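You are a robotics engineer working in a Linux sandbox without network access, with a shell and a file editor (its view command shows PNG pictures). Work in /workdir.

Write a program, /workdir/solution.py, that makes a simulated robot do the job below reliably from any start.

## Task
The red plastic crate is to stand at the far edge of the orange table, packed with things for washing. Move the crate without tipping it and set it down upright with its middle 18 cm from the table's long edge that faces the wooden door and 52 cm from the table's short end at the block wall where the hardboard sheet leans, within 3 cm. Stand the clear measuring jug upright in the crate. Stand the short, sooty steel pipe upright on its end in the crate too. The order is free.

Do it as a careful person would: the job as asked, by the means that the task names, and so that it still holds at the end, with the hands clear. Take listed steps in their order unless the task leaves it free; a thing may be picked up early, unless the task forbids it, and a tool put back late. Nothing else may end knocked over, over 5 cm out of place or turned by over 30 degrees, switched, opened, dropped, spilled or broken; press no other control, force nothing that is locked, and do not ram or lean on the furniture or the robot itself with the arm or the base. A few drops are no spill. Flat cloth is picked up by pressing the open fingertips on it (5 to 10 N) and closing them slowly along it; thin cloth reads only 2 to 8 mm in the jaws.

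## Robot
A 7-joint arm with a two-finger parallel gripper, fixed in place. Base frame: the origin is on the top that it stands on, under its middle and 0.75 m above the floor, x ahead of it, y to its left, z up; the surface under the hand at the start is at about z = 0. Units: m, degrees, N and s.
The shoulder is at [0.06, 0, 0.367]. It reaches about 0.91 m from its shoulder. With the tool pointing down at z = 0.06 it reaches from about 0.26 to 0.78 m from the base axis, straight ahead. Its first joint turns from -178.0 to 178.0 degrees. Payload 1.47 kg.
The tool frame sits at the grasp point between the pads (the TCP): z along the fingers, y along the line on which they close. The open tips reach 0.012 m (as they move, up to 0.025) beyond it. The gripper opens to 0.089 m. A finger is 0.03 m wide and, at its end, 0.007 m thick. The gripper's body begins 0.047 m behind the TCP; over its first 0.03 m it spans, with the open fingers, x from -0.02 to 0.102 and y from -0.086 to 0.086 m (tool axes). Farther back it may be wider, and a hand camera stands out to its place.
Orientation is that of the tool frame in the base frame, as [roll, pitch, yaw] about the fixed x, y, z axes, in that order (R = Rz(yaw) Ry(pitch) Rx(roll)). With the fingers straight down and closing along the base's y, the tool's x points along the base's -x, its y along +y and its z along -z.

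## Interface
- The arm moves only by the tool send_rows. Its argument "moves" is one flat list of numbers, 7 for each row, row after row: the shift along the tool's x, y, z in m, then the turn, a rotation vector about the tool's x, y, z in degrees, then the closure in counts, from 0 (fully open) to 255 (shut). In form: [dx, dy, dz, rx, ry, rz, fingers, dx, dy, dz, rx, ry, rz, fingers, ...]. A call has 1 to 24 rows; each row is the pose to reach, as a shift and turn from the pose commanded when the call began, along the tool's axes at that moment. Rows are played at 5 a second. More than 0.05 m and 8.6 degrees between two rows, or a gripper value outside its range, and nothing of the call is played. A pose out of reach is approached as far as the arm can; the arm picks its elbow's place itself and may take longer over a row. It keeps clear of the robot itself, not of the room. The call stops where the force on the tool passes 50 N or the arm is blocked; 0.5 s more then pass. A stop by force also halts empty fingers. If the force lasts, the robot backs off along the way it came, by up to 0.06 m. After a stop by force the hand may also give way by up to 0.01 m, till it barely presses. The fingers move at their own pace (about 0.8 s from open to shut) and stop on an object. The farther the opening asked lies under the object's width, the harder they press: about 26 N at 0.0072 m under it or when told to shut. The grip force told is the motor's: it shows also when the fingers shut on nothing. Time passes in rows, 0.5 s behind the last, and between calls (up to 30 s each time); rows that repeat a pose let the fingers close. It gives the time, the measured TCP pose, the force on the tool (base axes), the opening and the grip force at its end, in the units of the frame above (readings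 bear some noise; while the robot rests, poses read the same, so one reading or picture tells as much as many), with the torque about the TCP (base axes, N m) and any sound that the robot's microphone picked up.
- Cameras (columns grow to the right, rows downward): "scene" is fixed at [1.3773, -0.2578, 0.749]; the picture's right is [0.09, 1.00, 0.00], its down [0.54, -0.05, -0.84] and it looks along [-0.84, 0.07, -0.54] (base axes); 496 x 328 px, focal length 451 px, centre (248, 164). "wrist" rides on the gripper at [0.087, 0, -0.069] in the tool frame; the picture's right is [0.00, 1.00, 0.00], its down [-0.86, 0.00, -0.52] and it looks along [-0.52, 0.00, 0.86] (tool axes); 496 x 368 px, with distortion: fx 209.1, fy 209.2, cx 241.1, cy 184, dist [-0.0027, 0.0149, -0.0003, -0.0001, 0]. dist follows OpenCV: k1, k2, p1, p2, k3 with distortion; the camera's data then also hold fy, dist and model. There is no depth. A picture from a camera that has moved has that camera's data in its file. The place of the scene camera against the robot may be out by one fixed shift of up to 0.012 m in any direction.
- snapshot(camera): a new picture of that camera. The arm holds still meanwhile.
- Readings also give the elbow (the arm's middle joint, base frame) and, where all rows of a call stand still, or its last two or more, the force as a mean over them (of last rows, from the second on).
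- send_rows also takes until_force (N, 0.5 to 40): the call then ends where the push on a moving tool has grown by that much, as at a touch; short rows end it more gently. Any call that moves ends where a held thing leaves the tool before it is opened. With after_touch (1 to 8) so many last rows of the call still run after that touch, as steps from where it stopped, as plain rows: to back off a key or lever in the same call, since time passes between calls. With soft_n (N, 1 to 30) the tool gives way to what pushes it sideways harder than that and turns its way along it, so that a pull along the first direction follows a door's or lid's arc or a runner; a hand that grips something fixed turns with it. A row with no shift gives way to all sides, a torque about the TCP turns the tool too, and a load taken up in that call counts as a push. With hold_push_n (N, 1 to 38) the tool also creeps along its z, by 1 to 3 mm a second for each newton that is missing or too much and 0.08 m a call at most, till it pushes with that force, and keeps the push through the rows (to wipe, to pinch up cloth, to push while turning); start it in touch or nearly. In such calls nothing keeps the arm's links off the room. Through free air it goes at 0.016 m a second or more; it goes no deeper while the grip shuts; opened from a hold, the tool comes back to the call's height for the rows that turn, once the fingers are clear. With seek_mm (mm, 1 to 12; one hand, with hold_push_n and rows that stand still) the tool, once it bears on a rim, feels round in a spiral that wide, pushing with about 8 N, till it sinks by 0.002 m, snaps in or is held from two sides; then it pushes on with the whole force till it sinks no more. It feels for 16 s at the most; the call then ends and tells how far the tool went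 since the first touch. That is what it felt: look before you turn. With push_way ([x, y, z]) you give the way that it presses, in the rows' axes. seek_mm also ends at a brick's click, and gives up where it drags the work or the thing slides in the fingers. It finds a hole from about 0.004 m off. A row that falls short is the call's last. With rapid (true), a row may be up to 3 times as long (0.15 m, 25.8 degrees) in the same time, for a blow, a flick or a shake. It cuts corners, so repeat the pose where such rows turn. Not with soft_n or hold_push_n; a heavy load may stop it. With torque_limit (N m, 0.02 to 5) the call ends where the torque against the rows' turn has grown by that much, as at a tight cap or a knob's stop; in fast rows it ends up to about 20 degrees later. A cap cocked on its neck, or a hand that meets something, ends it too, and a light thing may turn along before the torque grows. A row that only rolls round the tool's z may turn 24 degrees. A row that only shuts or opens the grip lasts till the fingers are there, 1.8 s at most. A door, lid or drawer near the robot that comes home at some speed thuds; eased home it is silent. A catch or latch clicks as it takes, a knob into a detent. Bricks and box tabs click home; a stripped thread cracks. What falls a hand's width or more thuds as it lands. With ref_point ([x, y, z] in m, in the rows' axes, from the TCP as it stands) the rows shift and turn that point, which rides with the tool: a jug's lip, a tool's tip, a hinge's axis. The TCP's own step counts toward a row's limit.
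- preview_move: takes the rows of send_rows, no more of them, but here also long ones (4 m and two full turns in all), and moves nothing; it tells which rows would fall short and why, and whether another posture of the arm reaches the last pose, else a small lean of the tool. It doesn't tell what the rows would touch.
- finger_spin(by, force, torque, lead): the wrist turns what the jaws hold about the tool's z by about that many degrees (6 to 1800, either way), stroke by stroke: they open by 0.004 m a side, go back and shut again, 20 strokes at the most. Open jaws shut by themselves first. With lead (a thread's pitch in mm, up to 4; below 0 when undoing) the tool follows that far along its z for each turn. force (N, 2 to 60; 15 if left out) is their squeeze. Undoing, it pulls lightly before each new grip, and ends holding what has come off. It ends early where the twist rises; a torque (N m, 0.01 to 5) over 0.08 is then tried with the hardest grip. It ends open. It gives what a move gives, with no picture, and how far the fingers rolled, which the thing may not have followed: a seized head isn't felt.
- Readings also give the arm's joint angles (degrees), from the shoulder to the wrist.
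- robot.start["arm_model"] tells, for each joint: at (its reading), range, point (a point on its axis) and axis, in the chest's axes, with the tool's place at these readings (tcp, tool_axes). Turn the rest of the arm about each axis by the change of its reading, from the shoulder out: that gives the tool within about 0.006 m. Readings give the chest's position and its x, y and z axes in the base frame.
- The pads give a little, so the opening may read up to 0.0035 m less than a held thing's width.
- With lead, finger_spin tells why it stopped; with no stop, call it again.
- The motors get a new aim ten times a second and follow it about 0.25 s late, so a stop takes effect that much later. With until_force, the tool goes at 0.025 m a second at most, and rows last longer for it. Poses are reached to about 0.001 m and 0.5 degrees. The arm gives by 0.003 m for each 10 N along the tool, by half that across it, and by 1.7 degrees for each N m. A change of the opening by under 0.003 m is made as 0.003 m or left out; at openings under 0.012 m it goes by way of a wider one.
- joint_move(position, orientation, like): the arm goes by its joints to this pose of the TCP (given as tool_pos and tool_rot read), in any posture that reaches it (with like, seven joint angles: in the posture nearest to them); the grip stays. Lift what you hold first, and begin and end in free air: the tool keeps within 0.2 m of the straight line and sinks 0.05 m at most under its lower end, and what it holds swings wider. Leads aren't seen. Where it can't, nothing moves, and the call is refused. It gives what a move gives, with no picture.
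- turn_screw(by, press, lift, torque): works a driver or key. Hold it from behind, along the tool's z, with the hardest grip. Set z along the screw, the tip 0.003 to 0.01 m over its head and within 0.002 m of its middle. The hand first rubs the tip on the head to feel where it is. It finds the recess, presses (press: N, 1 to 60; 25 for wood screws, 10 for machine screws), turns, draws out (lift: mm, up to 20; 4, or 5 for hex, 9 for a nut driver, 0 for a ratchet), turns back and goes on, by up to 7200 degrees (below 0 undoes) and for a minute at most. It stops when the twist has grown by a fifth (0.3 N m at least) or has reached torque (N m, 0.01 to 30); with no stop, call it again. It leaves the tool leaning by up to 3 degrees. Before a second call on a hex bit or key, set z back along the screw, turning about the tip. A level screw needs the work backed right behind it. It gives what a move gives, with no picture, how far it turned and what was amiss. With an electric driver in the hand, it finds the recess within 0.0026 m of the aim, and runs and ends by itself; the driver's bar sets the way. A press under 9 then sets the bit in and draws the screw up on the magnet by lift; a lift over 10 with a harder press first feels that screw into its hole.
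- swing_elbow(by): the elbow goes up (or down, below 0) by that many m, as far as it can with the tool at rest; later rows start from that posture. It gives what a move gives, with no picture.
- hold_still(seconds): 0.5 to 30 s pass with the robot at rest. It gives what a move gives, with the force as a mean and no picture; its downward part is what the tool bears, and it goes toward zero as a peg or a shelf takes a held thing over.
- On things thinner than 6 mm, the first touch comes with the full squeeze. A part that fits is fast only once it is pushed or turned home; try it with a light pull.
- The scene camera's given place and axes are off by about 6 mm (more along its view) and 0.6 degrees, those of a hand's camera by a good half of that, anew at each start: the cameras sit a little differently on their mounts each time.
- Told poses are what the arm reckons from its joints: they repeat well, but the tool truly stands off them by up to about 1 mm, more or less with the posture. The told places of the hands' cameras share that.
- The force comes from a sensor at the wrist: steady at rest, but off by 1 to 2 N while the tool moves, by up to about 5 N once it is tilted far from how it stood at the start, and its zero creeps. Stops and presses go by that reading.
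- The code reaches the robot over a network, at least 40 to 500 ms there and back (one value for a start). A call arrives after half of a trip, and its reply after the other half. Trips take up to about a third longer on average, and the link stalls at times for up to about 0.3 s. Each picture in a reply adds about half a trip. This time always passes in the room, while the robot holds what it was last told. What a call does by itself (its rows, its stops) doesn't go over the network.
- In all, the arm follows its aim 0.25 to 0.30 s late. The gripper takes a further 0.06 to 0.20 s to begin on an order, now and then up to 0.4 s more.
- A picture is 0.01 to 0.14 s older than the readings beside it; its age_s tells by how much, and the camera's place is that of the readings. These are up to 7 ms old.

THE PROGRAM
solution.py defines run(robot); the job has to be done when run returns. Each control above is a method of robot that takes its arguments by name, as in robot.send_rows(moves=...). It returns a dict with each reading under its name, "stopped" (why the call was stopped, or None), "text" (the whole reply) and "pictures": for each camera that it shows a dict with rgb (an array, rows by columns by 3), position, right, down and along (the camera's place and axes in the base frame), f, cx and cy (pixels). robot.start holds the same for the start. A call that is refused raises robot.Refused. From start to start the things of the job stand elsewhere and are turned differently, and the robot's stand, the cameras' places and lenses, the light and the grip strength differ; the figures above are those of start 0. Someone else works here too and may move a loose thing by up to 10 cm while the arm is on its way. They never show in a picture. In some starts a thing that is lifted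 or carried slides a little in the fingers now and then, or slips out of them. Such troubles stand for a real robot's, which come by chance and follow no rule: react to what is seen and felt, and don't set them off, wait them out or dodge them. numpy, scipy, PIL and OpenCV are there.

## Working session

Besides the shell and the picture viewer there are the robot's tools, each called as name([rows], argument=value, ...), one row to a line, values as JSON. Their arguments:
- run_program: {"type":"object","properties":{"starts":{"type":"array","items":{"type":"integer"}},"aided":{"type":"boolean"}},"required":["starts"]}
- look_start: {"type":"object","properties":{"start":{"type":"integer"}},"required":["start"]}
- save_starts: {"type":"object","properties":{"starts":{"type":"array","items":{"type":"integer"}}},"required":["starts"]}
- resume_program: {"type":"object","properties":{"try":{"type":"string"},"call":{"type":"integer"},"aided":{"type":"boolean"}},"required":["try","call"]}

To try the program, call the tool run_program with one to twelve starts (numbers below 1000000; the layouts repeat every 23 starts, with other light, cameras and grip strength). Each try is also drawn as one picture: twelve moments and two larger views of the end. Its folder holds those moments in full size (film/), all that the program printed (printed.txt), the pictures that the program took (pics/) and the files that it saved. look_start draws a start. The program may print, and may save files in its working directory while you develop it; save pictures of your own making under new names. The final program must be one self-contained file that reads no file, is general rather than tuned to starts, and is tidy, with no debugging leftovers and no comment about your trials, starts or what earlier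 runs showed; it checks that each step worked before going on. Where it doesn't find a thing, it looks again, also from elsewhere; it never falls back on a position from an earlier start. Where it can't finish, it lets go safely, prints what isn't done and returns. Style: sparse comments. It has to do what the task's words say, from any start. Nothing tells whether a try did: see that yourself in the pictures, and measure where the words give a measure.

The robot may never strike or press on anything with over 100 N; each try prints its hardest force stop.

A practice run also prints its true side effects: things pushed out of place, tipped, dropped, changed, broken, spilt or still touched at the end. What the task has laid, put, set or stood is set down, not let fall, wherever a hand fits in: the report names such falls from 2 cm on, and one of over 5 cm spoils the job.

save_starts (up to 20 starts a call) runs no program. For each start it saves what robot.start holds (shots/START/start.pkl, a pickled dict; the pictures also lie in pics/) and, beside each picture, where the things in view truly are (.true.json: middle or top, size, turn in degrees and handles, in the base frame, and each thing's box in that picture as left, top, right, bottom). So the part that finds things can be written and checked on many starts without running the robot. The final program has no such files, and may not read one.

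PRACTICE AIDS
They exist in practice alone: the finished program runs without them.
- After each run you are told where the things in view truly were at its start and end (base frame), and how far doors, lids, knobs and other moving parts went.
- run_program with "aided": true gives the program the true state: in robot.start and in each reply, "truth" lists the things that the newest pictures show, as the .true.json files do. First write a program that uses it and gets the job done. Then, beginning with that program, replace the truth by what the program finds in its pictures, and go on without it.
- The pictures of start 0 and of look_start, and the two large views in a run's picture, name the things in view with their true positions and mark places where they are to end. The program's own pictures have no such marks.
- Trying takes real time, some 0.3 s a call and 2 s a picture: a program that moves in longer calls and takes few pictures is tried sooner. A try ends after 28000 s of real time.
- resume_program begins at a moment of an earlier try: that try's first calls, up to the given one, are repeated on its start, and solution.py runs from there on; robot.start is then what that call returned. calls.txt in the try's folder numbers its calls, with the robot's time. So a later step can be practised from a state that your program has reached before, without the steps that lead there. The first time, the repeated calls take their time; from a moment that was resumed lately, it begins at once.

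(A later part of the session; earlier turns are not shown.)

```bash
cd /workdir; ls runs/005_start0 runs/005_start0/pics | head -40; cut -c1-400 runs/005_start0/printed.txt | sed -n 2,20p; head -5 runs/005_start0/calls.txt | cut -c1-300
cat > dev/show.py <<'E'
import pickle,sys,numpy as np,cv2
def sheet(ims,out,cols=3,scale=1):
    ims=[cv2.resize(i,None,fx=scale,fy=scale,interpolation=cv2.INTER_CUBIC if scale>1 else cv2.INTER_AREA) for i in ims]
    h=max(i.shape[0] for i in ims);w=max(i.shape[1] for i in ims)
    ims=[cv2.copyMakeBorder(i,0,h-i.shape[0],0,w-i.shape[1],0) for i in ims]
    while len(ims)%cols: ims.append(np.zeros_like(ims[0]))
    cv2.imwrite(out,np.vstack([np.hstack(ims[i:i+cols]) for i in range(0,len(ims),cols)]))
if __name__=='__main__':
    L=pickle.load(open(sys.argv[1],'rb')); idx=eval(sys.argv[2]); ims=[]
    for i in idx:
        im=L[i]['pic']['rgb'][:,:,::-1].copy(); cv2.putText(im,f"{i} {L[i]['tag']}",(5,18),0,0.5,(0,255,255),1); ims.append(im)
    sheet(ims,'dev/v.png',int(sys.argv[3]) if len(sys.argv)>3 else 3,float(sys.argv[4]) if len(sys.argv)>4 else 1)
E
python3 dev/show.py runs/005_start0/log.pkl "[0,1,3,4,5,9]"; cp dev/v.png dev/v1.png;  python3 dev/show.py runs/005_start0/log.pkl "[10,11,12,13,15,16]"
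```

```text
runs/005_start0:
calls.txt
film
film.png
log.pkl
pics
printed.txt
solution.py

runs/005_start0/pics:
000_scene.json
000_scene.png
000_wrist.json
000_wrist.png
004_wrist.json
004_wrist.png
007_wrist.json
007_wrist.png
009_wrist.json
009_wrist.png
011_wrist.json
011_wrist.png
014_wrist.json
014_wrist.png
016_wrist.json
016_wrist.png
018_wrist.json
018_wrist.png
021_wrist.json
021_wrist.png
023_wrist.json
023_wrist.png
025_wrist.json
025_wrist.png
028_wrist.json
028_wrist.png
030_wrist.json
030_wrist.png
032_wrist.json
032_wrist.png
dict_keys(['stopped', 'text', 't', 'tool_pos', 'tool_rot', 'contact_force', 'wrist_torque', 'opening', 'finger_force', 'joint angles', 'elbow', "joints allow a turn about the tool's z of", 'chest position', 'chest axes', 'truth', 'pictures']) dict_keys([]) t: 1.2
tool_pos: [0.3423, -0.2114, 0.4501]
tool_rot: [-180.0, 0.1, -180.0]
contact_force: [-0.1, 0.5, -0.3]
wrist_torque: [-0.05, -0.01, -0.01]
opening: 0.0888
finger_force: 0.0
joint angles: [-49.3, -24.7, 9.6, 120.2, 4.1, 84.0, 139.1]
elbow: [0.0179, 0.0631, 0.655]
joints allow a turn about the tool's z of: [40.0, -360.0]
chest position: [0.0001, 0.0001, 0.367]
chest axes: [[1.0, 0.0, 0.0], [0.0, 1.0, 0.0], [0.0, 0.0, 1.0]]
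-60 [ 0.2249 -0.2866  0.6002] [-76.4, -19.1, 11.1, 89.4, 4.3, 109.4, 175.3]
-100 [ 0.003  -0.3248  0.6004] [-117.2, -19.4, 11.9, 89.6, 4.1, 109.2, 175.2]
-60 [ 0.2258 -0.2867  0.5997] [-101.9, -22.1, 28.0, 89.0, 10.5, 110.5, 168.2]
-20 [ 0.3703 -0.1127  0.6003] [-86.4, -29.3, 39.6, 88.2, 19.8, 113.8, 157.8]
20 [0.3697 0.1107 0.6005] [-68.1, -40.4, 43.0, 87.2, 31.3, 120.4, 144.4]
60 [0.2257 0.2874 0.6005] [-77.8, -67.7, 24.2, 78.7, 61.1, 154.5, 110.6]
100 [0.1901 0.2942 0.6002] [-77.8, -70.4, 18.6, 78.9, 61.8, 160.0, 102.9]
1 1.2 s send_rows
2 2.9 s send_rows
3 4.3 s send_rows
4 4.3 s snapshot
5 6.2 s send_rows
```

View /workdir/dev/v1.png

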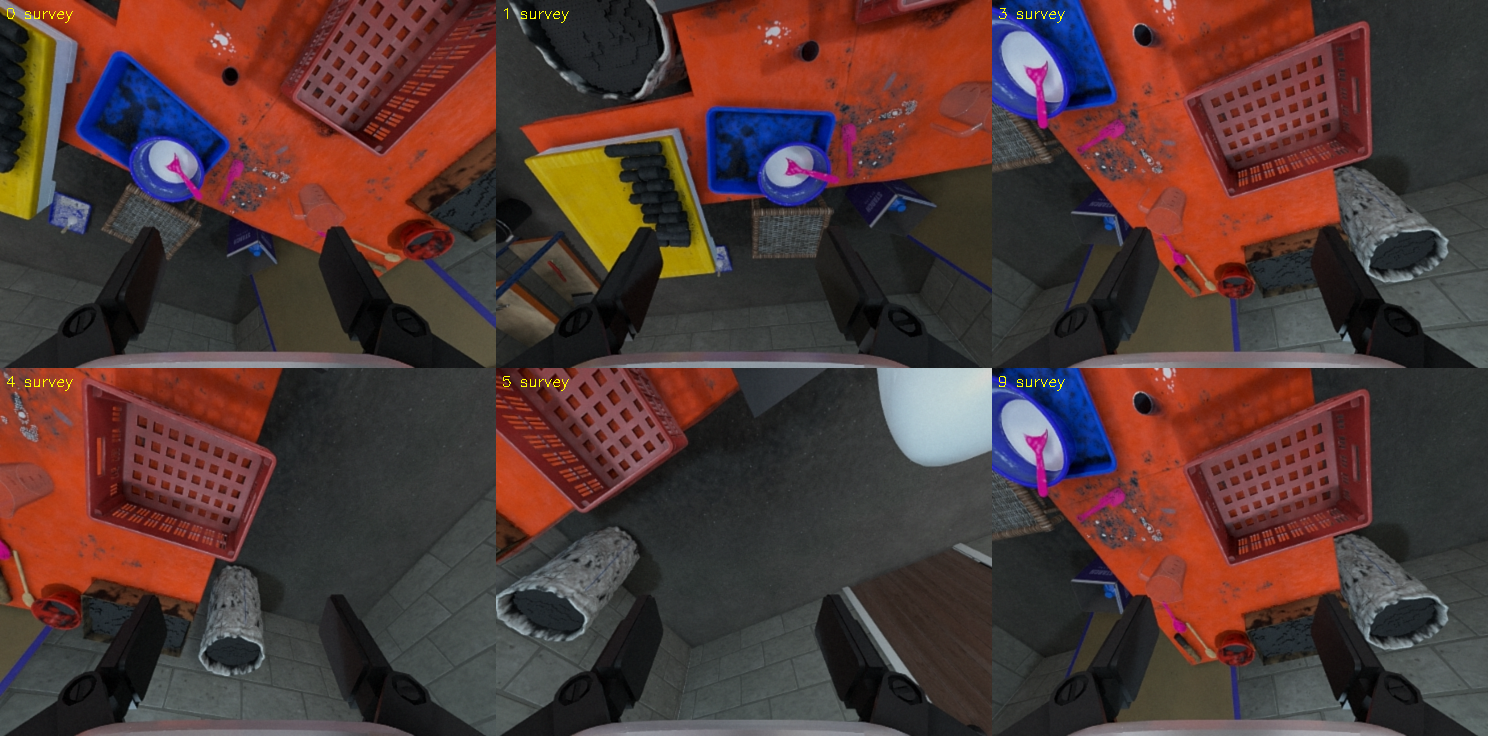

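View /workdir/dev/v.png

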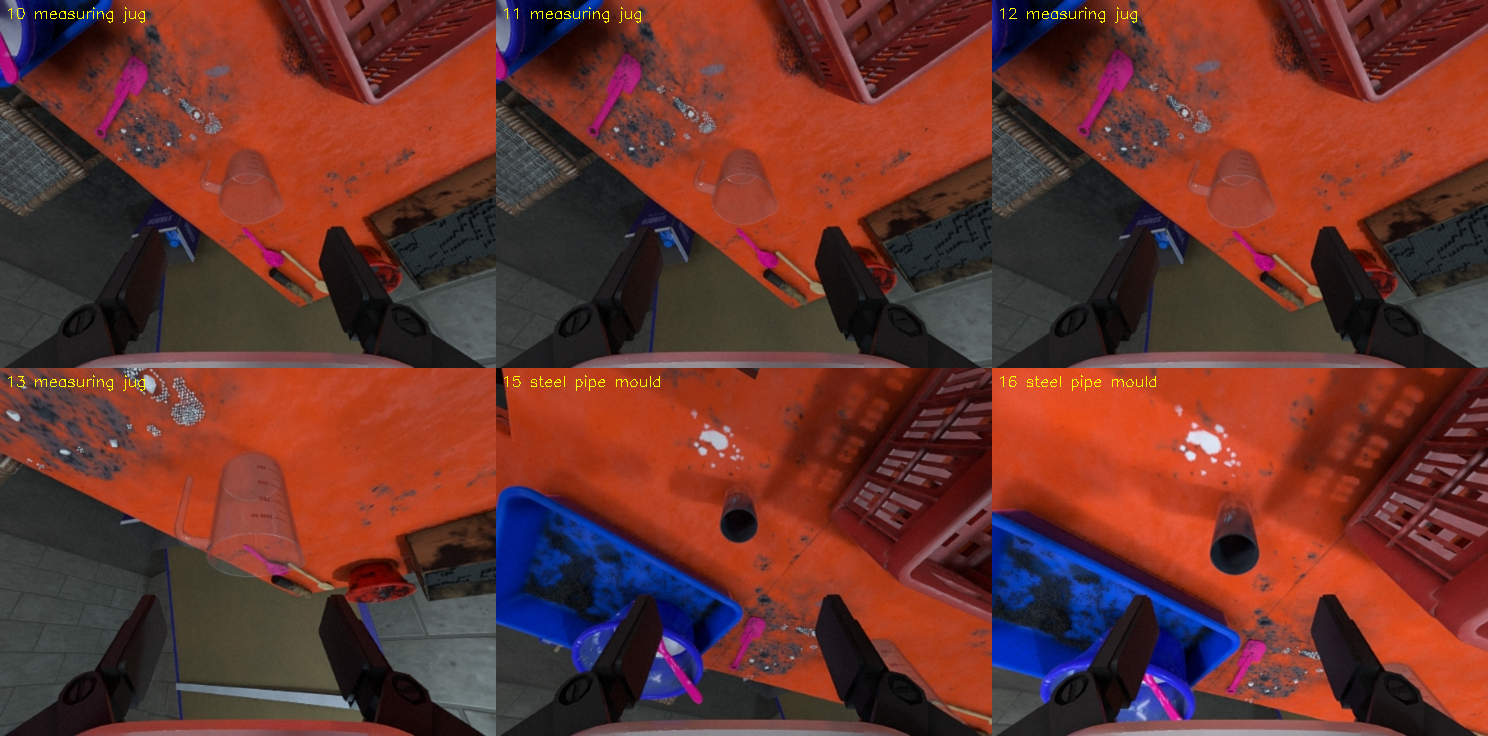

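```bash
cd /workdir; cat > dev/base.py <<'E'
import numpy as np, cv2, pickle, time
from scipy.spatial.transform import Rotation as Rot

def rpy(a): return Rot.from_euler('xyz', a, degrees=True).as_matrix()
def rz(a): return Rot.from_euler('z', a, degrees=True).as_matrix()
def ry(a): return Rot.from_euler('y', a, degrees=True).as_matrix()
def rx(a): return Rot.from_euler('x', a, degrees=True).as_matrix()
DOWN=np.diag([1.,-1,-1])
def down(yaw,tilt=0): return rz(yaw)@ry(-tilt)@DOWN
def pol(az,r,z): return np.array([0.06+r*np.cos(np.radians(az)),r*np.sin(np.radians(az)),z])
def azr(c): return np.degrees(np.arctan2(c[1],c[0]-0.06)), np.hypot(c[0]-0.06,c[1])
LOG=[]
class Kin:
    def __init__(s,start):
        m=start['arm_model']; c=np.array(start['chest position'])
        s.q0=np.radians(m['at']); s.lim=np.radians(m['range']); s.pt=np.array(m['point'])+c
        s.ax=np.array(m['axis']); s.ax/=np.linalg.norm(s.ax,axis=1)[:,None]
        s.tcp=np.array(m['tcp'])+c; s.R0=np.array(m['tool_axes']).T
    def fk(s,q):
        R=np.eye(3); t=np.zeros(3); P=[];A=[]
        for a,p,d in zip(s.ax,s.pt,q-s.q0):
            P.append(R@p+t);A.append(R@a)
            Q=cv2.Rodrigues(a*d)[0]; t=t+R@(p-Q@p); R=R@Q
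        return R@s.tcp+t,R@s.R0,np.array(P),np.array(A)
    def ik(s,p,R,q=None):
        az,_=azr(p)
        if q is None:
            q=np.radians([az,0,0,80,0,80,0.])
            D=s.fk(q)[1].T@R; q[6]=np.clip(np.arctan2(D[1,0]-D[0,1],D[0,0]+D[1,1]),-2.9,2.9)
        for i in range(60):
            t,Q,P,A=s.fk(q); e=np.r_[p-t,0.3*cv2.Rodrigues(R@Q.T)[0].ravel(),-0.1*q[2]]
            if np.abs(e[:6]).max()<3e-4: return q
            J=np.vstack([np.cross(A,t-P).T,0.3*A.T,[0,0,0.1,0,0,0,0]])
            dq=np.linalg.solve(J.T@J+1e-4*np.eye(7),J.T@e)
            q=np.clip(q+dq*min(1,0.4/np.abs(dq).max()),s.lim[:,0]+0.05,s.lim[:,1]-0.05)
        return None
class Arm:
    def __init__(s,robot):
        s.r=robot; s.take(robot.start); s.grip=0; s.k=Kin(robot.start)
    def take(s,o):
        s.o=o; s.p=np.array(o['tool_pos']); s.R=rpy(o['tool_rot']); return o
    def jm(s,p,R):
        q=s.k.ik(np.array(p),R)
        if q is None: print('no ik',p); return
        try: return s.take(s.r.joint_move(position=[float(x) for x in p],orientation=Rot.from_matrix(R).as_euler('xyz',degrees=True).tolist(),like=np.degrees(q).tolist()))
        except s.r.Refused as e: print('refused',e,p,np.degrees(q).round())
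    def go(s,p,R=None,grip=None,step=0.04,ang=7,hold=0,**kw):
        p=np.array(p,float); R=s.R if R is None else R
        if grip is not None: s.grip=grip
        while True:
            d=s.R.T@(p-s.p); w=Rot.from_matrix(s.R.T@R).as_rotvec(degrees=True)
            n=max(1,int(np.ceil(max(np.linalg.norm(d)/step,np.linalg.norm(w)/ang))))
            m=min(n,24-hold); rows=[]
            for i in list(range(1,m+1))+[m]*hold: rows+=[*(d*i/n),*(w*i/n),s.grip]
            o=s.take(s.r.send_rows(moves=[float(x) for x in rows],**kw))
            if m==n or o['stopped']: 
                if o['stopped']: print('STOP',o['stopped'])
                return o
    def rel(s,d,w=(0,0,0),n=1,hold=0,grip=None,**kw):
        if grip is not None: s.grip=grip
        d=s.R.T@np.array(d,float); w=s.R.T@np.array(w,float); rows=[]
        for i in list(range(1,n+1))+[n]*hold: rows+=[*(d*i/n),*(w*i/n),s.grip]
        o=s.take(s.r.send_rows(moves=[float(x) for x in rows],**kw))
        if o['stopped']: print('STOP',o['stopped'])
        return o
    def snap(s,tag,cam='wrist'):
        o=s.r.snapshot(camera=cam)
        LOG.append(dict(tag=tag,cam=cam,pic=o['pictures'][cam],p=s.p,R=s.R,truth=o.get('truth'),q=s.o.get('joint angles')))
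        return o
    def rep(s,tag,name=None):
        o=s.o; t=truth(o).get(name,{})
        print(tag,o['tool_pos'],o['tool_rot'],'F',o['contact_force'],'M',o['wrist_torque'],o['opening'],o['finger_force'],'|',t.get('centre'),t.get('yaw'),t.get('tilt'),t.get('foot_top_z'))
def truth(o):
    t=o['truth']
    if isinstance(t,dict): t=t.get('things',t)
    return {x['name']:x for x in t}
def save(): pickle.dump(LOG,open('log.pkl','wb'))
E
cat dev/base.py > solution.py; cat >> solution.py <<'E'
def run(robot):
    a=Arm(robot)
    T=truth(robot.start)
    o=a.go([a.p[0],a.p[1],0.45])
    for az in [-100,-60,-20,20]:
        a.jm(pol(az,0.42,0.6),down(az,30))
        o=a.snap('survey'); print(az,a.p,a.o['joint angles'],a.o['t'])
    c=np.array(T['measuring jug']['centre']); az,r=azr(c)
    for rr,z,t in [(r-0.04,0.35,30),(r-0.02,0.22,30),(r-0.1,0.22,55)]:
        a.jm(pol(az,rr,z),down(az,t)); a.snap('jug')
    c=np.array(T['plastic crate']['centre']); az,r=azr(c)
    a.jm(pol(az,r,0.45),down(az,30)); a.snap('crate')
    g=c+[-0.143,0,0]
    a.jm([g[0],g[1],0.28],down(-90)); a.snap('crate')
    a.rel([0,0,0],grip=100); a.rep('open')
    a.go([g[0],g[1],0.145],step=0.02); a.snap('crate'); a.rep('down','plastic crate')
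    a.rel([0,0,0],grip=255,hold=2); a.rep('shut','plastic crate'); a.snap('crate')
    for i in range(8):
        a.rel([0,0,0.005],n=2,hold=3); a.rep('lift','plastic crate')
    a.snap('crate');a.snap('crate','scene')
    for i in range(4):
        a.rel([0,0,0.0],[0,-2,0],n=2,hold=3); a.rep('turn','plastic crate')
    a.snap('crate','scene')
    a.take(robot.hold_still(seconds=5)); a.rep('wait','plastic crate')
    a.rel([0.1,0,0.0],n=10,hold=3); a.rep('move','plastic crate')
    a.go([a.p[0],a.p[1],0.146],down(-90),step=0.005,ang=1); a.rep('set','plastic crate')
    a.rel([0,0,0],grip=100,hold=2); a.rep('open','plastic crate')
    a.rel([0,0,0.1],n=5)
    save()
E
```

```text
(no output)
```

run_program(starts=[0], aided=true)

```text
start 0: the program ran to its end; ended at 63 s after 44 calls; force stops 0; side effects: none; picture: runs/006_start0/film.png
truly, at the start (base frame, m): plastic crate middle [0.465, -0.022, 0.085], turned 90.0 degrees; bare back strip top [0.43, 0.0, 0.0], turned 0.0 degrees; measuring jug middle [0.627, -0.469, 0.073], turned -147.0 degrees; crate top [0.465, -0.022, 0.012], turned 90.0 degrees; steel pipe mould middle [0.178, -0.253, 0.058], turned -159.0 degrees; charcoal lump middle [0.317, -0.427, 0.004], turned 0.0 degrees; starch lump middle [0.469, -0.466, 0.004], turned 150.0 degrees
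truly, at the end (base frame, m): plastic crate middle [0.567, -0.023, 0.085], turned 90.0 degrees; bare back strip top [0.43, 0.0, 0.0], turned 0.0 degrees; measuring jug middle [0.627, -0.469, 0.073], turned -147.0 degrees; crate top [0.567, -0.023, 0.012], turned 90.0 degrees; steel pipe mould middle [0.178, -0.253, 0.058], turned -159.0 degrees
.2] M [0.27, -0.76, 0.09] 0.0104 25.5 | [0.465, -0.022, 0.085] 90.0 0 [0.0, 0.17]
lift [0.3217, -0.0225, 0.1493] [-179.1, 0.0, -90.0] F [0.8, -0.2, -3.6] M [-0.51, -0.57, -0.2] 0.01 25.4 | [0.464, -0.022, 0.087] 90.0 1 [0.0, 0.174]
lift [0.3219, -0.0223, 0.1533] [-179.7, 0.1, -90.0] F [-0.1, 0.2, -4.4] M [-0.18, -0.21, -0.1] 0.01 25.9 | [0.463, -0.022, 0.089] 90.0 2 [0.0, 0.179]
lift [0.3219, -0.0223, 0.1577] [179.9, 0.1, -90.0] F [1.2, -0.1, -5.9] M [0.0, -0.02, -0.04] 0.01 26.3 | [0.463, -0.022, 0.091] 90.0 3 [0.0, 0.183]
lift [0.3215, -0.022, 0.1628] [179.6, 0.1, -90.1] F [0.6, -0.1, -6.2] M [0.03, 0.19, -0.01] 0.01 26.1 | [0.461, -0.022, 0.094] 90.0 4 [0.0, 0.188]
lift [0.3213, -0.0224, 0.1675] [178.8, 0.1, -90.0] F [-0.2, -0.2, -7.4] M [0.05, 0.66, -0.01] 0.01 25.7 | [0.46, -0.022, 0.096] 90.0 5 [-0.001, 0.193]
lift [0.321, -0.0224, 0.1716] [178.2, 0.1, -90.0] F [-0.1, 0.0, -9.2] M [0.23, 1.0, 0.03] 0.0104 25.9 | [0.459, -0.022, 0.098] 90.0 5 [-0.001, 0.197]
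lift [0.3215, -0.0224, 0.1797] [179.7, 0.0, -90.0] F [0.0, 0.0, -9.0] M [0.14, 1.03, -0.07] 0.0124 25.6 | [0.457, -0.022, 0.102] 90.0 7 [-0.001, 0.205]
lift [0.3214, -0.0226, 0.1846] [179.8, 0.0, -90.0] F [-0.5, -0.1, -8.9] M [0.17, 1.05, 0.0] 0.0132 26.4 | [0.456, -0.022, 0.104] 90.0 8 [-0.001, 0.21]
turn [0.3212, -0.0224, 0.1838] [-178.1, -0.1, -89.9] F [0.1, 0.1, -9.6] M [0.11, 1.17, 0.0] 0.0144 25.8 | [0.456, -0.022, 0.104] 90.0 8 [-0.001, 0.209]
turn [0.3217, -0.0226, 0.1835] [-176.2, 0.0, -89.8] F [-0.2, -0.2, -9.4] M [0.14, 1.15, 0.02] 0.0156 25.8 | [0.457, -0.022, 0.104] 90.0 8 [-0.001, 0.208]
turn [0.3213, -0.0226, 0.1837] [-173.9, 0.0, -90.3] F [-0.2, 0.1, -9.6] M [-0.05, 1.13, 0.03] 0.0172 26.1 | [0.456, -0.023, 0.104] 90.0 8 [-0.001, 0.208]
turn [0.3215, -0.0228, 0.1836] [-172.0, 0.0, -89.8] F [-0.1, -0.1, -9.3] M [0.15, 1.22, 0.04] 0.0184 25.4 | [0.457, -0.022, 0.103] 90.0 8 [-0.001, 0.208]
wait [0.3214, -0.0228, 0.1836] [-172.0, 0.0, -89.8] F [0.0, -0.1, -9.2] M [0.14, 1.18, 0.03] 0.0184 26.1 | [0.457, -0.022, 0.103] 90.0 8 [-0.001, 0.208]
move [0.4215, -0.0229, 0.1836] [-171.9, 0.0, -89.8] F [-1.0, 0.1, -9.0] M [-0.47, 1.09, -0.01] 0.0184 25.6 | [0.557, -0.022, 0.103] 90.0 8 [-0.001, 0.207]
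set [0.4222, -0.0231, 0.1488] [-178.0, -0.1, -90.2] F [-0.7, 0.1, -4.3] M [0.15, -0.13, 0.06] 0.01 25.8 | [0.566, -0.023, 0.085] 90.0 0 [0.0, 0.17]
open [0.4219, -0.0231, 0.1489] [-177.9, -0.1, -90.3] F [-0.1, 0.1, 0.1] M [-0.02, 0.0, -0.01] 0.0536 0.1 | [0.567, -0.023, 0.085] 90.0 0 [0.0, 0.17]
```

```bash
cd /workdir; R=$(ls -d runs/* | tail -1); cat $R/printed.txt; python3 dev/show.py $R/log.pkl "[1,2,4,5,6,7,8,10,12]"
```

```text
-100 [-0.0135 -0.4132  0.6001] [-97.0, -29.1, -1.9, 110.6, -1.7, 68.6, 1.1] 4.6
-60 [ 0.2695 -0.3639  0.5997] [-58.4, -29.3, -1.1, 110.8, -1.0, 68.2, 0.9] 6.9
-20 [ 0.4543 -0.1432  0.5996] [-19.7, -29.2, -0.2, 110.8, -0.2, 68.4, 0.1] 8.5
20 [0.4552 0.1427 0.6001] [19.1, -29.1, 0.5, 110.7, 0.5, 68.4, -0.7] 10.8
open [0.3223, -0.0215, 0.2808] [180.0, 0.1, -90.0] F [0.0, 0.0, 0.1] M [0.0, -0.01, 0.0] 0.054 0.2 | None None None None
down [0.3211, -0.0225, 0.1449] [179.9, 0.1, -90.0] F [0.0, 0.1, 0.1] M [-0.01, 0.0, 0.0] 0.054 0.1 | [0.465, -0.022, 0.085] 90.0 0 [0.0, 0.17]
shut [0.3214, -0.0225, 0.1448] [-178.7, 0.1, -90.0] F [-0.1, 0.1, 0.2] M [0.27, -0.76, 0.09] 0.0104 25.5 | [0.465, -0.022, 0.085] 90.0 0 [0.0, 0.17]
lift [0.3217, -0.0225, 0.1493] [-179.1, 0.0, -90.0] F [0.8, -0.2, -3.6] M [-0.51, -0.57, -0.2] 0.01 25.4 | [0.464, -0.022, 0.087] 90.0 1 [0.0, 0.174]
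lift [0.3219, -0.0223, 0.1533] [-179.7, 0.1, -90.0] F [-0.1, 0.2, -4.4] M [-0.18, -0.21, -0.1] 0.01 25.9 | [0.463, -0.022, 0.089] 90.0 2 [0.0, 0.179]
lift [0.3219, -0.0223, 0.1577] [179.9, 0.1, -90.0] F [1.2, -0.1, -5.9] M [0.0, -0.02, -0.04] 0.01 26.3 | [0.463, -0.022, 0.091] 90.0 3 [0.0, 0.183]
lift [0.3215, -0.022, 0.1628] [179.6, 0.1, -90.1] F [0.6, -0.1, -6.2] M [0.03, 0.19, -0.01] 0.01 26.1 | [0.461, -0.022, 0.094] 90.0 4 [0.0, 0.188]
lift [0.3213, -0.0224, 0.1675] [178.8, 0.1, -90.0] F [-0.2, -0.2, -7.4] M [0.05, 0.66, -0.01] 0.01 25.7 | [0.46, -0.022, 0.096] 90.0 5 [-0.001, 0.193]
lift [0.321, -0.0224, 0.1716] [178.2, 0.1, -90.0] F [-0.1, 0.0, -9.2] M [0.23, 1.0, 0.03] 0.0104 25.9 | [0.459, -0.022, 0.098] 90.0 5 [-0.001, 0.197]
lift [0.3215, -0.0224, 0.1797] [179.7, 0.0, -90.0] F [0.0, 0.0, -9.0] M [0.14, 1.03, -0.07] 0.0124 25.6 | [0.457, -0.022, 0.102] 90.0 7 [-0.001, 0.205]
lift [0.3214, -0.0226, 0.1846] [179.8, 0.0, -90.0] F [-0.5, -0.1, -8.9] M [0.17, 1.05, 0.0] 0.0132 26.4 | [0.456, -0.022, 0.104] 90.0 8 [-0.001, 0.21]
turn [0.3212, -0.0224, 0.1838] [-178.1, -0.1, -89.9] F [0.1, 0.1, -9.6] M [0.11, 1.17, 0.0] 0.0144 25.8 | [0.456, -0.022, 0.104] 90.0 8 [-0.001, 0.209]
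turn [0.3217, -0.0226, 0.1835] [-176.2, 0.0, -89.8] F [-0.2, -0.2, -9.4] M [0.14, 1.15, 0.02] 0.0156 25.8 | [0.457, -0.022, 0.104] 90.0 8 [-0.001, 0.208]
turn [0.3213, -0.0226, 0.1837] [-173.9, 0.0, -90.3] F [-0.2, 0.1, -9.6] M [-0.05, 1.13, 0.03] 0.0172 26.1 | [0.456, -0.023, 0.104] 90.0 8 [-0.001, 0.208]
turn [0.3215, -0.0228, 0.1836] [-172.0, 0.0, -89.8] F [-0.1, -0.1, -9.3] M [0.15, 1.22, 0.04] 0.0184 25.4 | [0.457, -0.022, 0.103] 90.0 8 [-0.001, 0.208]
wait [0.3214, -0.0228, 0.1836] [-172.0, 0.0, -89.8] F [0.0, -0.1, -9.2] M [0.14, 1.18, 0.03] 0.0184 26.1 | [0.457, -0.022, 0.103] 90.0 8 [-0.001, 0.208]
move [0.4215, -0.0229, 0.1836] [-171.9, 0.0, -89.8] F [-1.0, 0.1, -9.0] M [-0.47, 1.09, -0.01] 0.0184 25.6 | [0.557, -0.022, 0.103] 90.0 8 [-0.001, 0.207]
set [0.4222, -0.0231, 0.1488] [-178.0, -0.1, -90.2] F [-0.7, 0.1, -4.3] M [0.15, -0.13, 0.06] 0.01 25.8 | [0.566, -0.023, 0.085] 90.0 0 [0.0, 0.17]
open [0.4219, -0.0231, 0.1489] [-177.9, -0.1, -90.3] F [-0.1, 0.1, 0.1] M [-0.02, 0.0, -0.01] 0.0536 0.1 | [0.567, -0.023, 0.085] 90.0 0 [0.0, 0.17]
```

View /workdir/dev/v.png

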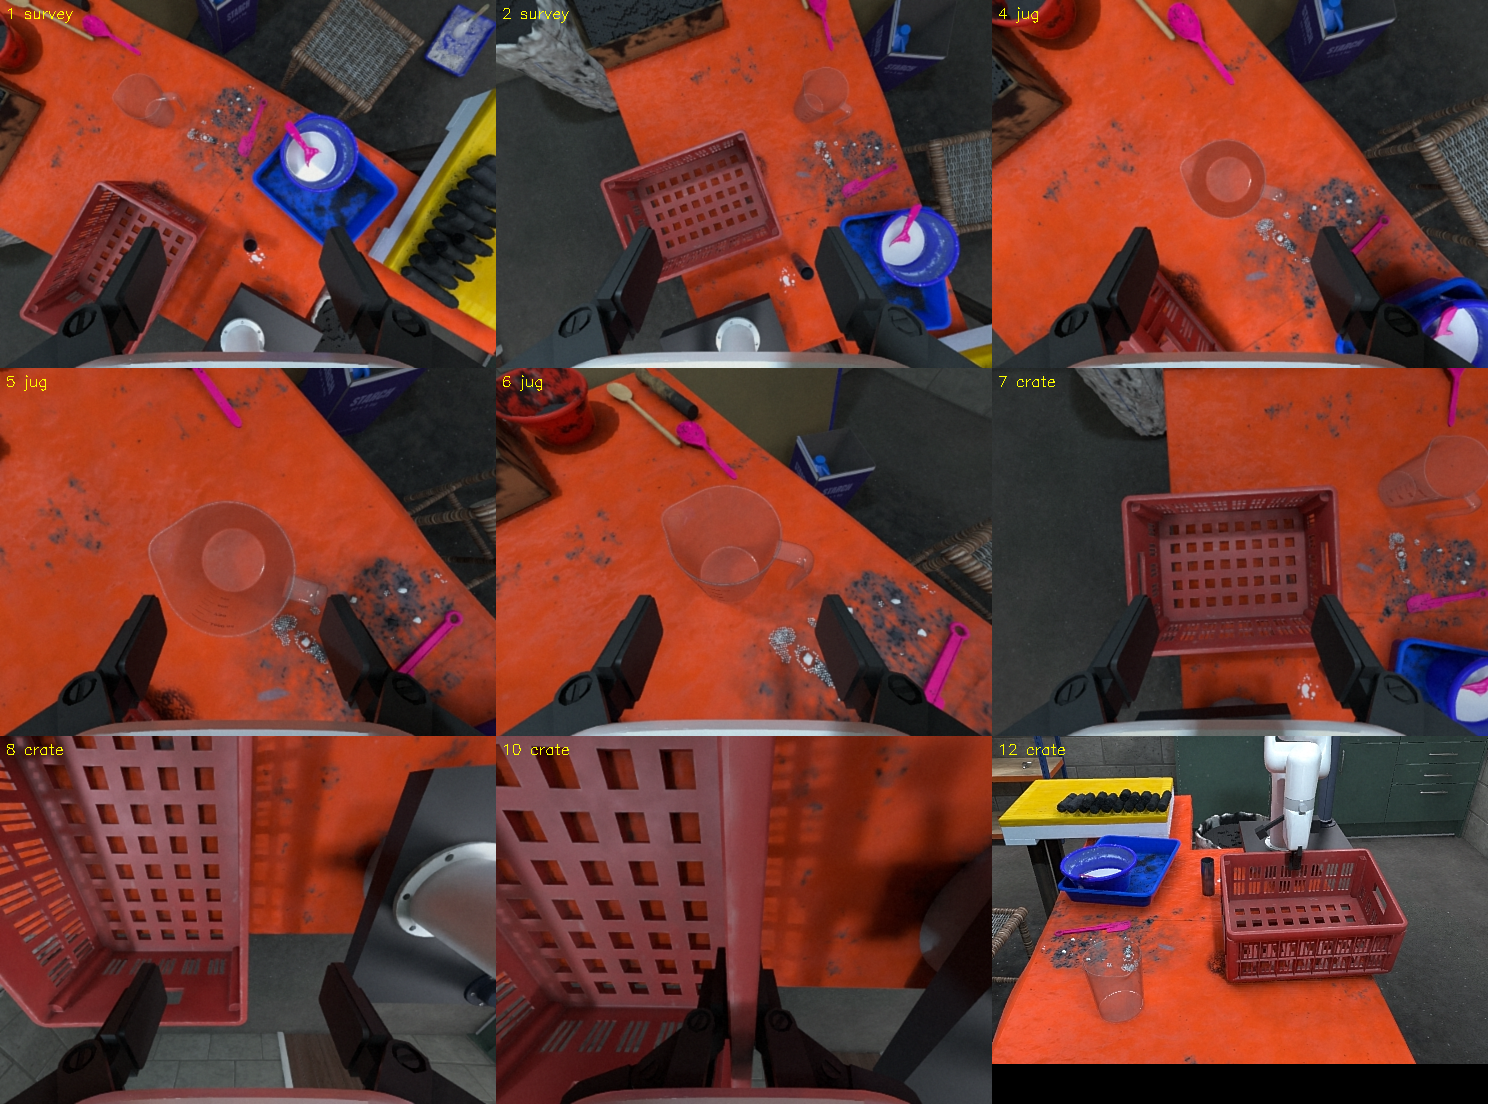

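```bash
cd /workdir; cat dev/base.py > solution.py; cat >> solution.py <<'E'
def run(robot):
    a=Arm(robot)
    T=truth(robot.start)
    o=a.go([a.p[0],a.p[1],0.35])
    c=np.array(T['plastic crate']['centre']); az,r=azr(c)
    for z in [0.135,0.125,0.118]:
        g=c+[-0.143,0,0]
        a.jm([g[0],g[1],0.28],down(-90))
        a.rel([0,0,0],grip=100); a.rep('open')
        a.go([g[0],g[1],z],step=0.02,until_force=8); a.snap('crate'); a.rep('down','plastic crate')
        a.rel([0,0,0],grip=255,hold=2); a.rep('shut','plastic crate')
        for i in range(7):
            a.rel([0,0,0.004],[0,-1.5,0],n=2,hold=3); a.rep('lift','plastic crate')
        a.snap('crate');a.snap('crate','scene')
        a.take(robot.hold_still(seconds=5)); a.rep('wait','plastic crate')
        a.go([a.p[0],a.p[1],z],down(-90),step=0.005,ang=1); a.rep('set','plastic crate')
        a.rel([0,0,0],grip=100,hold=2); a.rep('open','plastic crate')
        a.rel([0,0,0.12],n=5)
        c=np.array(truth(a.snap('x'))['plastic crate']['centre'])
    save()
E
```

```text
(no output)
```

run_program(starts=[0], aided=true)

```text
start 0: the program ran to its end; ended at 107 s after 58 calls; force stops 0; side effects: none; picture: runs/007_start0/film.png
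truly, at the start (base frame, m): plastic crate middle [0.465, -0.022, 0.085], turned 90.0 degrees; bare back strip top [0.43, 0.0, 0.0], turned 0.0 degrees; measuring jug middle [0.627, -0.469, 0.073], turned -147.0 degrees; crate top [0.465, -0.022, 0.012], turned 90.0 degrees; steel pipe mould middle [0.178, -0.253, 0.058], turned -159.0 degrees; charcoal lump middle [0.317, -0.427, 0.004], turned 0.0 degrees; starch lump middle [0.469, -0.466, 0.004], turned 150.0 degrees
truly, at the end (base frame, m): plastic crate middle [0.468, -0.023, 0.085], turned 90.0 degrees; bare back strip top [0.43, 0.0, 0.0], turned 0.0 degrees; measuring jug middle [0.627, -0.469, 0.073], turned -147.0 degrees; crate top [0.468, -0.023, 0.012], turned 90.0 degrees; steel pipe mould middle [0.178, -0.253, 0.058], turned -159.0 degrees
, 0.1526] [-169.8, 0.0, -89.9] F [-0.3, 0.1, -10.0] M [-0.01, 1.41, -0.01] 0.016 25.6 | [0.461, -0.022, 0.106] 90.0 2 [0.015, 0.197]
set [0.3211, -0.0219, 0.1279] [-177.5, 0.0, -89.9] F [-0.4, 0.6, -4.6] M [-0.07, -0.12, -0.07] 0.01 25.6 | [0.464, -0.022, 0.085] 90.0 0 [0.0, 0.17]
open [0.3214, -0.022, 0.1279] [-177.3, 0.0, -90.0] F [-0.1, 0.0, 0.2] M [0.0, -0.01, -0.01] 0.054 0.1 | [0.466, -0.022, 0.085] 90.0 0 [0.0, 0.17]
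open [0.3238, -0.0218, 0.2794] [-179.8, 0.2, -90.0] F [0.0, 0.2, 0.0] M [-0.03, 0.0, -0.01] 0.054 0.0 | None None None None
STOP stopped in row 9: the force on the tool changed by as much as was asked; the commanded pose now lies on the row's line, as far along as the tool got
down [0.3222, -0.0228, 0.1236] [-179.8, 0.1, -90.0] F [0.6, 0.2, 1.0] M [-0.04, 0.03, 0.0] 0.054 0.1 | [0.466, -0.022, 0.085] 90.0 0 [0.0, 0.17]
shut [0.3227, -0.0228, 0.124] [-178.4, 0.1, -90.0] F [1.5, -0.2, -0.2] M [0.3, -0.84, 0.07] 0.01 25.8 | [0.465, -0.022, 0.085] 90.0 0 [0.0, 0.17]
lift [0.3209, -0.0227, 0.1258] [-178.4, 0.2, -90.0] F [-1.4, 0.2, -3.3] M [0.37, -0.1, 0.12] 0.01 25.6 | [0.463, -0.022, 0.086] 90.0 0 [0.0, 0.172]
lift [0.3215, -0.0226, 0.1292] [-177.7, 0.1, -90.0] F [-0.5, 0.0, -6.7] M [-0.4, 0.41, -0.14] 0.01 25.6 | [0.464, -0.022, 0.088] 90.0 1 [0.0, 0.175]
lift [0.3212, -0.0226, 0.1324] [-177.4, 0.1, -90.0] F [-0.5, 0.0, -8.7] M [0.18, 0.99, -0.02] 0.0104 25.3 | [0.463, -0.022, 0.089] 90.0 2 [0.0, 0.178]
lift [0.3212, -0.0227, 0.1364] [-175.7, 0.0, -90.0] F [0.1, 0.1, -8.8] M [0.05, 1.03, -0.1] 0.012 25.6 | [0.463, -0.023, 0.091] 90.0 2 [0.0, 0.182]
lift [0.3208, -0.0228, 0.1431] [-172.6, 0.0, -90.1] F [0.7, 0.2, -9.5] M [0.09, 1.2, 0.01] 0.0152 26.3 | [0.462, -0.023, 0.094] 90.0 4 [0.0, 0.188]
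lift [0.3212, -0.0228, 0.148] [-171.2, 0.0, -90.2] F [-0.1, -0.1, -10.1] M [0.01, 1.39, -0.01] 0.016 25.4 | [0.463, -0.023, 0.099] 90.0 3 [0.006, 0.193]
lift [0.3209, -0.0229, 0.1517] [-169.8, 0.0, -90.1] F [-0.1, 0.3, -10.5] M [-0.03, 1.44, -0.01] 0.016 25.8 | [0.463, -0.023, 0.107] 90.0 2 [0.017, 0.197]
wait [0.3208, -0.0229, 0.1517] [-169.8, 0.0, -90.1] F [-0.3, 0.1, -10.5] M [-0.02, 1.41, -0.01] 0.016 26.1 | [0.463, -0.023, 0.107] 90.0 2 [0.017, 0.197]
set [0.3239, -0.0233, 0.1262] [-177.0, 0.0, -90.1] F [-5.8, 1.0, 9.3] M [-0.25, 0.09, -0.08] 0.01 26.2 | [0.467, -0.023, 0.085] 90.0 0 [0.0, 0.17]
open [0.3254, -0.0238, 0.1234] [-179.2, 0.0, -90.1] F [-5.7, -2.6, 13.2] M [-0.08, -0.18, 0.04] 0.0544 0.1 | [0.468, -0.023, 0.085] 90.0 0 [0.0, 0.17]
```

```bash
cd /workdir; R=$(ls -d runs/* | tail -1); head -26 $R/printed.txt
```

```text
open [0.3219, -0.022, 0.2801] [-179.9, 0.0, -90.1] F [-0.2, -0.2, 0.0] M [0.03, -0.03, 0.0] 0.054 0.1 | None None None None
down [0.3218, -0.0218, 0.1351] [-179.9, 0.0, -90.1] F [0.3, -0.3, 0.1] M [0.04, 0.04, -0.01] 0.054 0.0 | [0.465, -0.022, 0.085] 90.0 0 [0.0, 0.17]
shut [0.3217, -0.0217, 0.1348] [-178.5, 0.0, -90.0] F [-0.4, 0.0, -0.1] M [0.28, -0.8, 0.11] 0.0104 25.3 | [0.465, -0.022, 0.085] 90.0 0 [0.0, 0.17]
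lift [0.3213, -0.0217, 0.1371] [-178.4, 0.0, -90.1] F [-0.6, -0.3, -5.0] M [-0.13, -0.04, -0.08] 0.01 26.0 | [0.464, -0.022, 0.086] 90.0 0 [0.0, 0.172]
lift [0.3211, -0.0217, 0.1407] [-177.9, -0.1, -90.1] F [-0.7, 0.2, -6.8] M [-0.51, 0.51, -0.05] 0.01 26.0 | [0.464, -0.022, 0.088] 90.0 1 [0.0, 0.176]
lift [0.3207, -0.022, 0.1443] [-177.2, 0.0, -90.0] F [0.0, 0.2, -8.8] M [0.02, 0.98, -0.05] 0.0108 26.0 | [0.463, -0.022, 0.089] 90.0 2 [0.0, 0.179]
lift [0.3213, -0.0221, 0.1482] [-175.9, -0.1, -90.1] F [0.0, 0.1, -8.8] M [0.19, 1.01, -0.03] 0.0124 25.6 | [0.463, -0.022, 0.091] 90.0 3 [0.0, 0.183]
lift [0.3211, -0.0222, 0.1517] [-174.3, 0.0, -90.1] F [0.3, 0.1, -9.0] M [0.1, 1.06, -0.05] 0.0136 26.1 | [0.462, -0.022, 0.093] 90.0 3 [0.0, 0.186]
lift [0.3206, -0.0221, 0.1562] [-173.1, 0.0, -90.1] F [0.1, -0.3, -9.4] M [0.11, 1.15, -0.08] 0.0152 25.6 | [0.461, -0.022, 0.095] 90.0 4 [0.0, 0.19]
lift [0.3215, -0.0223, 0.1626] [-169.5, 0.0, -90.0] F [0.4, -0.4, -9.5] M [0.02, 1.3, -0.02] 0.0184 26.2 | [0.461, -0.022, 0.098] 90.0 5 [-0.001, 0.196]
wait [0.3214, -0.0223, 0.1626] [-169.5, 0.1, -90.0] F [-0.1, -0.2, -9.0] M [-0.12, 1.12, 0.03] 0.0184 25.8 | [0.461, -0.022, 0.098] 90.0 5 [-0.001, 0.196]
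set [0.3229, -0.0225, 0.1388] [-178.0, 0.0, -90.1] F [0.1, 0.3, -2.3] M [0.27, -0.07, 0.13] 0.01 26.1 | [0.466, -0.023, 0.085] 90.0 0 [0.0, 0.17]
open [0.3191, -0.0221, 0.1393] [-177.0, -0.1, -90.0] F [0.0, -0.1, 0.4] M [0.02, -0.01, 0.0] 0.0544 0.1 | [0.463, -0.022, 0.085] 90.0 0 [0.0, 0.17]
open [0.3199, -0.0222, 0.28] [-179.9, 0.2, -90.0] F [0.1, 0.0, -0.1] M [0.02, 0.01, -0.01] 0.0544 0.0 | None None None None
down [0.32, -0.0222, 0.1249] [-180.0, 0.2, -90.0] F [-0.1, 0.2, 0.1] M [-0.03, -0.02, 0.0] 0.054 0.1 | [0.463, -0.022, 0.085] 90.0 0 [0.0, 0.17]
shut [0.32, -0.0222, 0.1251] [-178.5, 0.2, -90.0] F [1.2, 0.1, 0.0] M [-0.53, -0.83, -0.18] 0.0104 25.8 | [0.462, -0.022, 0.085] 90.0 0 [0.0, 0.17]
lift [0.3188, -0.022, 0.1275] [-178.5, 0.2, -90.0] F [-1.4, 0.0, -4.4] M [-0.24, 0.04, -0.16] 0.01 25.6 | [0.461, -0.022, 0.086] 90.0 0 [0.0, 0.172]
lift [0.3196, -0.022, 0.131] [-177.9, 0.1, -90.0] F [-0.4, -0.1, -6.5] M [-0.17, 0.37, -0.09] 0.01 26.0 | [0.462, -0.022, 0.088] 90.0 1 [0.0, 0.176]
lift [0.3188, -0.022, 0.1345] [-177.5, 0.0, -90.1] F [-0.1, -0.2, -8.2] M [0.51, 1.07, 0.13] 0.0108 25.7 | [0.461, -0.022, 0.09] 90.0 2 [0.0, 0.179]
lift [0.319, -0.0223, 0.138] [-175.9, 0.0, -90.1] F [0.0, -0.1, -8.8] M [0.15, 1.03, -0.07] 0.012 25.5 | [0.461, -0.023, 0.091] 90.0 2 [0.0, 0.183]
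lift [0.3189, -0.0223, 0.1425] [-174.4, 0.0, -90.1] F [0.4, 0.0, -8.9] M [-0.01, 1.04, -0.09] 0.0136 25.2 | [0.46, -0.023, 0.093] 90.0 3 [0.0, 0.187]
lift [0.3197, -0.0224, 0.1492] [-171.2, -0.1, -90.0] F [-0.1, 0.1, -10.1] M [-0.02, 1.43, -0.03] 0.016 25.7 | [0.461, -0.023, 0.099] 90.0 4 [0.004, 0.194]
lift [0.3189, -0.0224, 0.1526] [-169.8, 0.0, -89.9] F [0.0, 0.1, -10.2] M [-0.02, 1.46, -0.01] 0.016 26.0 | [0.461, -0.022, 0.106] 90.0 2 [0.015, 0.197]
wait [0.3189, -0.0224, 0.1526] [-169.8, 0.0, -89.9] F [-0.3, 0.1, -10.0] M [-0.01, 1.41, -0.01] 0.016 25.6 | [0.461, -0.022, 0.106] 90.0 2 [0.015, 0.197]
set [0.3211, -0.0219, 0.1279] [-177.5, 0.0, -89.9] F [-0.4, 0.6, -4.6] M [-0.07, -0.12, -0.07] 0.01 25.6 | [0.464, -0.022, 0.085] 90.0 0 [0.0, 0.17]
open [0.3214, -0.022, 0.1279] [-177.3, 0.0, -90.0] F [-0.1, 0.0, 0.2] M [0.0, -0.01, -0.01] 0.054 0.1 | [0.466, -0.022, 0.085] 90.0 0 [0.0, 0.17]
```

```bash
cd /workdir; cat >> dev/base.py <<'E'
CAM=np.array([0.087,0,-0.069])
def view(a,target,h,tag,back=0.0,side=0.0):
    az,r=azr(target); rc=max(r-back,0.3)
    while True:
        c=pol(az+side,rc,h); d=np.array(target)-c
        u=pol(az+side,1,0)-pol(0,0,0)
        tilt=np.degrees(np.arctan2(d@u,-d[2]))+31-8
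        R=down(az+side,tilt); p=c-R@CAM
        if a.k.ik(p+0.02*u,R) is not None: break
        rc-=0.02
    a.jm(p,R); return a.snap(tag)
E
cat dev/base.py > solution.py; cat >> solution.py <<'E'
def run(robot):
    a=Arm(robot)
    T=truth(robot.start)
    LOG.append(dict(tag='start',cam='scene',pic=robot.start['pictures']['scene'],truth=robot.start['truth'],p=a.p,R=a.R))
    o=a.go([a.p[0],a.p[1],0.45])
    for az in [-120,-80,-40,0,40,80]:
        a.jm(pol(az,0.45,0.6),down(az,42))
        o=a.snap('survey'); T.update(truth(o))
    s=T['bare back strip']; o=np.array(s['top']); R=rz(s['yaw'])
    for y in [-0.5,0.0]:
        view(a,o+R@[0.75,y,0],0.6,'end',back=0.1)
    view(a,np.array(T['plastic crate']['centre']),0.58,'crate')
    c=np.array(T['measuring jug']['centre'])
    view(a,c,0.48,'jug')
    o=view(a,c,0.36,'jug'); 
    a.go(a.p+[0,0,0.1])
    c=np.array(T['steel pipe mould']['centre'])
    view(a,c,0.48,'pipe')
    view(a,c,0.36,'pipe')
    a.snap('late','scene')
    save()
E
```

```text
(no output)
```

run_program(starts=[1,3,7,8], aided=true)

```text
start 1: the program ran to its end; ended at 35 s after 29 calls; force stops 0; side effects: none; picture: runs/008_start1/film.png
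truly, at the start (base frame, m): plastic crate middle [0.491, -0.106, 0.085], turned 90.0 degrees; bare back strip top [0.43, 0.0, 0.0], turned 0.0 degrees; measuring jug middle [0.759, -0.35, 0.073], turned 16.0 degrees; crate top [0.491, -0.106, 0.012], turned 90.0 degrees; steel pipe mould middle [0.604, -0.392, 0.058], turned 94.0 degrees; charcoal lump middle [0.317, -0.427, 0.004], turned 0.0 degrees; purple mixing bowl middle [0.135, -0.578, 0.055], turned 0.0 degrees; pink rice paddle middle [0.175, -0.585, 0.066], turned 170.0 degrees; deep blue tray middle [0.06, -0.518, 0.03], turned -12.0 degrees; pink spatula middle [0.346, -0.575, 0.003], turned 98.0 degrees; starch lump middle [0.469, -0.466, 0.004], turned 150.0 degrees; charcoal lump middle [0.408, -0.589, 0.003], turned 0.0 degrees; starch lump middle [0.386, -0.621, 0.003], turned 0.0 degrees
truly, at the end (base frame, m): plastic crate middle [0.491, -0.106, 0.085], turned 90.0 degrees; bare back strip top [0.43, 0.0, 0.0], turned 0.0 degrees; measuring jug middle [0.759, -0.35, 0.073], turned 16.0 degrees; crate top [0.491, -0.106, 0.012], turned 90.0 degrees; steel pipe mould middle [0.604, -0.392, 0.058], turned 94.0 degrees; starch lump middle [0.469, -0.466, 0.004], turned 150.0 degrees; starch lump middle [0.472, -0.565, 0.003], turned 100.0 degrees; charcoal lump middle [0.408, -0.589, 0.003], turned 0.0 degrees; pink spatula middle [0.346, -0.575, 0.003], turned 98.0 degrees; starch lump middle [0.436, -0.633, 0.002], turned 50.0 degrees; starch lump middle [0.386, -0.621, 0.003], turned 0.0 degrees

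start 3: the program ran to its end; ended at 35 s after 28 calls; force stops 0; side effects: none; picture: runs/008_start3/film.png
truly, at the start (base frame, m): plastic crate middle [0.32, -0.379, 0.085], turned 45.0 degrees; bare back strip top [0.304, -0.304, 0.0], turned -45.0 degrees; measuring jug middle [0.209, -0.752, 0.073], turned -53.0 degrees; crate top [0.32, -0.379, 0.012], turned 45.0 degrees; steel pipe mould middle [-0.005, -0.276, 0.058], turned -120.0 degrees
truly, at the end (base frame, m): plastic crate middle [0.32, -0.379, 0.085], turned 45.0 degrees; bare back strip top [0.304, -0.304, 0.0], turned -45.0 degrees; measuring jug middle [0.209, -0.752, 0.073], turned -53.0 degrees; crate top [0.32, -0.379, 0.012], turned 45.0 degrees; steel pipe mould middle [-0.005, -0.276, 0.058], turned -120.0 degrees
no ik [ 0.0046047  -0.23521696  0.26552512]

start 7: the program ran to its end; ended at 36 s after 28 calls; force stops 0; side effects: none; picture: runs/008_start7/film.png
truly, at the start (base frame, m): plastic crate middle [0.586, 0.212, 0.085], turned 0.0 degrees; bare back strip top [0.6, 0.17, 0.0], turned -90.0 degrees; measuring jug middle [0.273, -0.239, 0.073], turned 79.0 degrees; crate top [0.586, 0.212, 0.012], turned 0.0 degrees; steel pipe mould middle [0.188, 0.14, 0.058], turned 88.0 degrees; low brown carton middle [0.517, -0.525, 0.048], turned -90.0 degrees
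truly, at the end (base frame, m): plastic crate middle [0.586, 0.212, 0.085], turned 0.0 degrees; bare back strip top [0.6, 0.17, 0.0], turned -90.0 degrees; measuring jug middle [0.273, -0.239, 0.073], turned 79.0 degrees; crate top [0.586, 0.212, 0.012], turned 0.0 degrees; steel pipe mould middle [0.188, 0.14, 0.058], turned 88.0 degrees; starch lump middle [0.134, 0.131, 0.004], turned 60.0 degrees; charcoal lump middle [0.173, 0.283, 0.004], turned -90.0 degrees; pink spatula middle [0.025, 0.254, 0.003], turned 8.0 degrees; pink rice paddle middle [0.015, 0.425, 0.066], turned 80.0 degrees; purple mixing bowl middle [0.022, 0.465, 0.055], turned -90.0 degrees
refused it found no way there; nothing moved [ 0.23765522 -0.19934083  0.38249156] [-48. -66.   0. 161.  -0.  62.   0.]
no ik [ 0.23765522 -0.19934083  0.26249156]

start 8: the simulator could not run this start; take another
```

```bash
cd /workdir; ls runs; R=$(ls -d runs/*start7 | tail -1); cat runs/*start[1378]/printed.txt; python3 dev/show.py $R/log.pkl "range(1,13)" 4 0.8
```

```text
002_start1
003_start2
005_start0
006_start0
007_start0
008_start1
008_start3
008_start7
008_start8
no ik [ 0.0046047  -0.23521696  0.26552512]
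refused it found no way there; nothing moved [ 0.23765522 -0.19934083  0.38249156] [-48. -66.   0. 161.  -0.  62.   0.]
no ik [ 0.23765522 -0.19934083  0.26249156]
refused it found no way there; nothing moved [ 0.11075874 -0.22139452  0.39620723] [-77. -63.   0. 153.   0.  79.   0.]
refused it found no way there; nothing moved [ 0.10921082 -0.21464293  0.28277395] [-77. -61.   0. 169.   0.  66.   0.]
```

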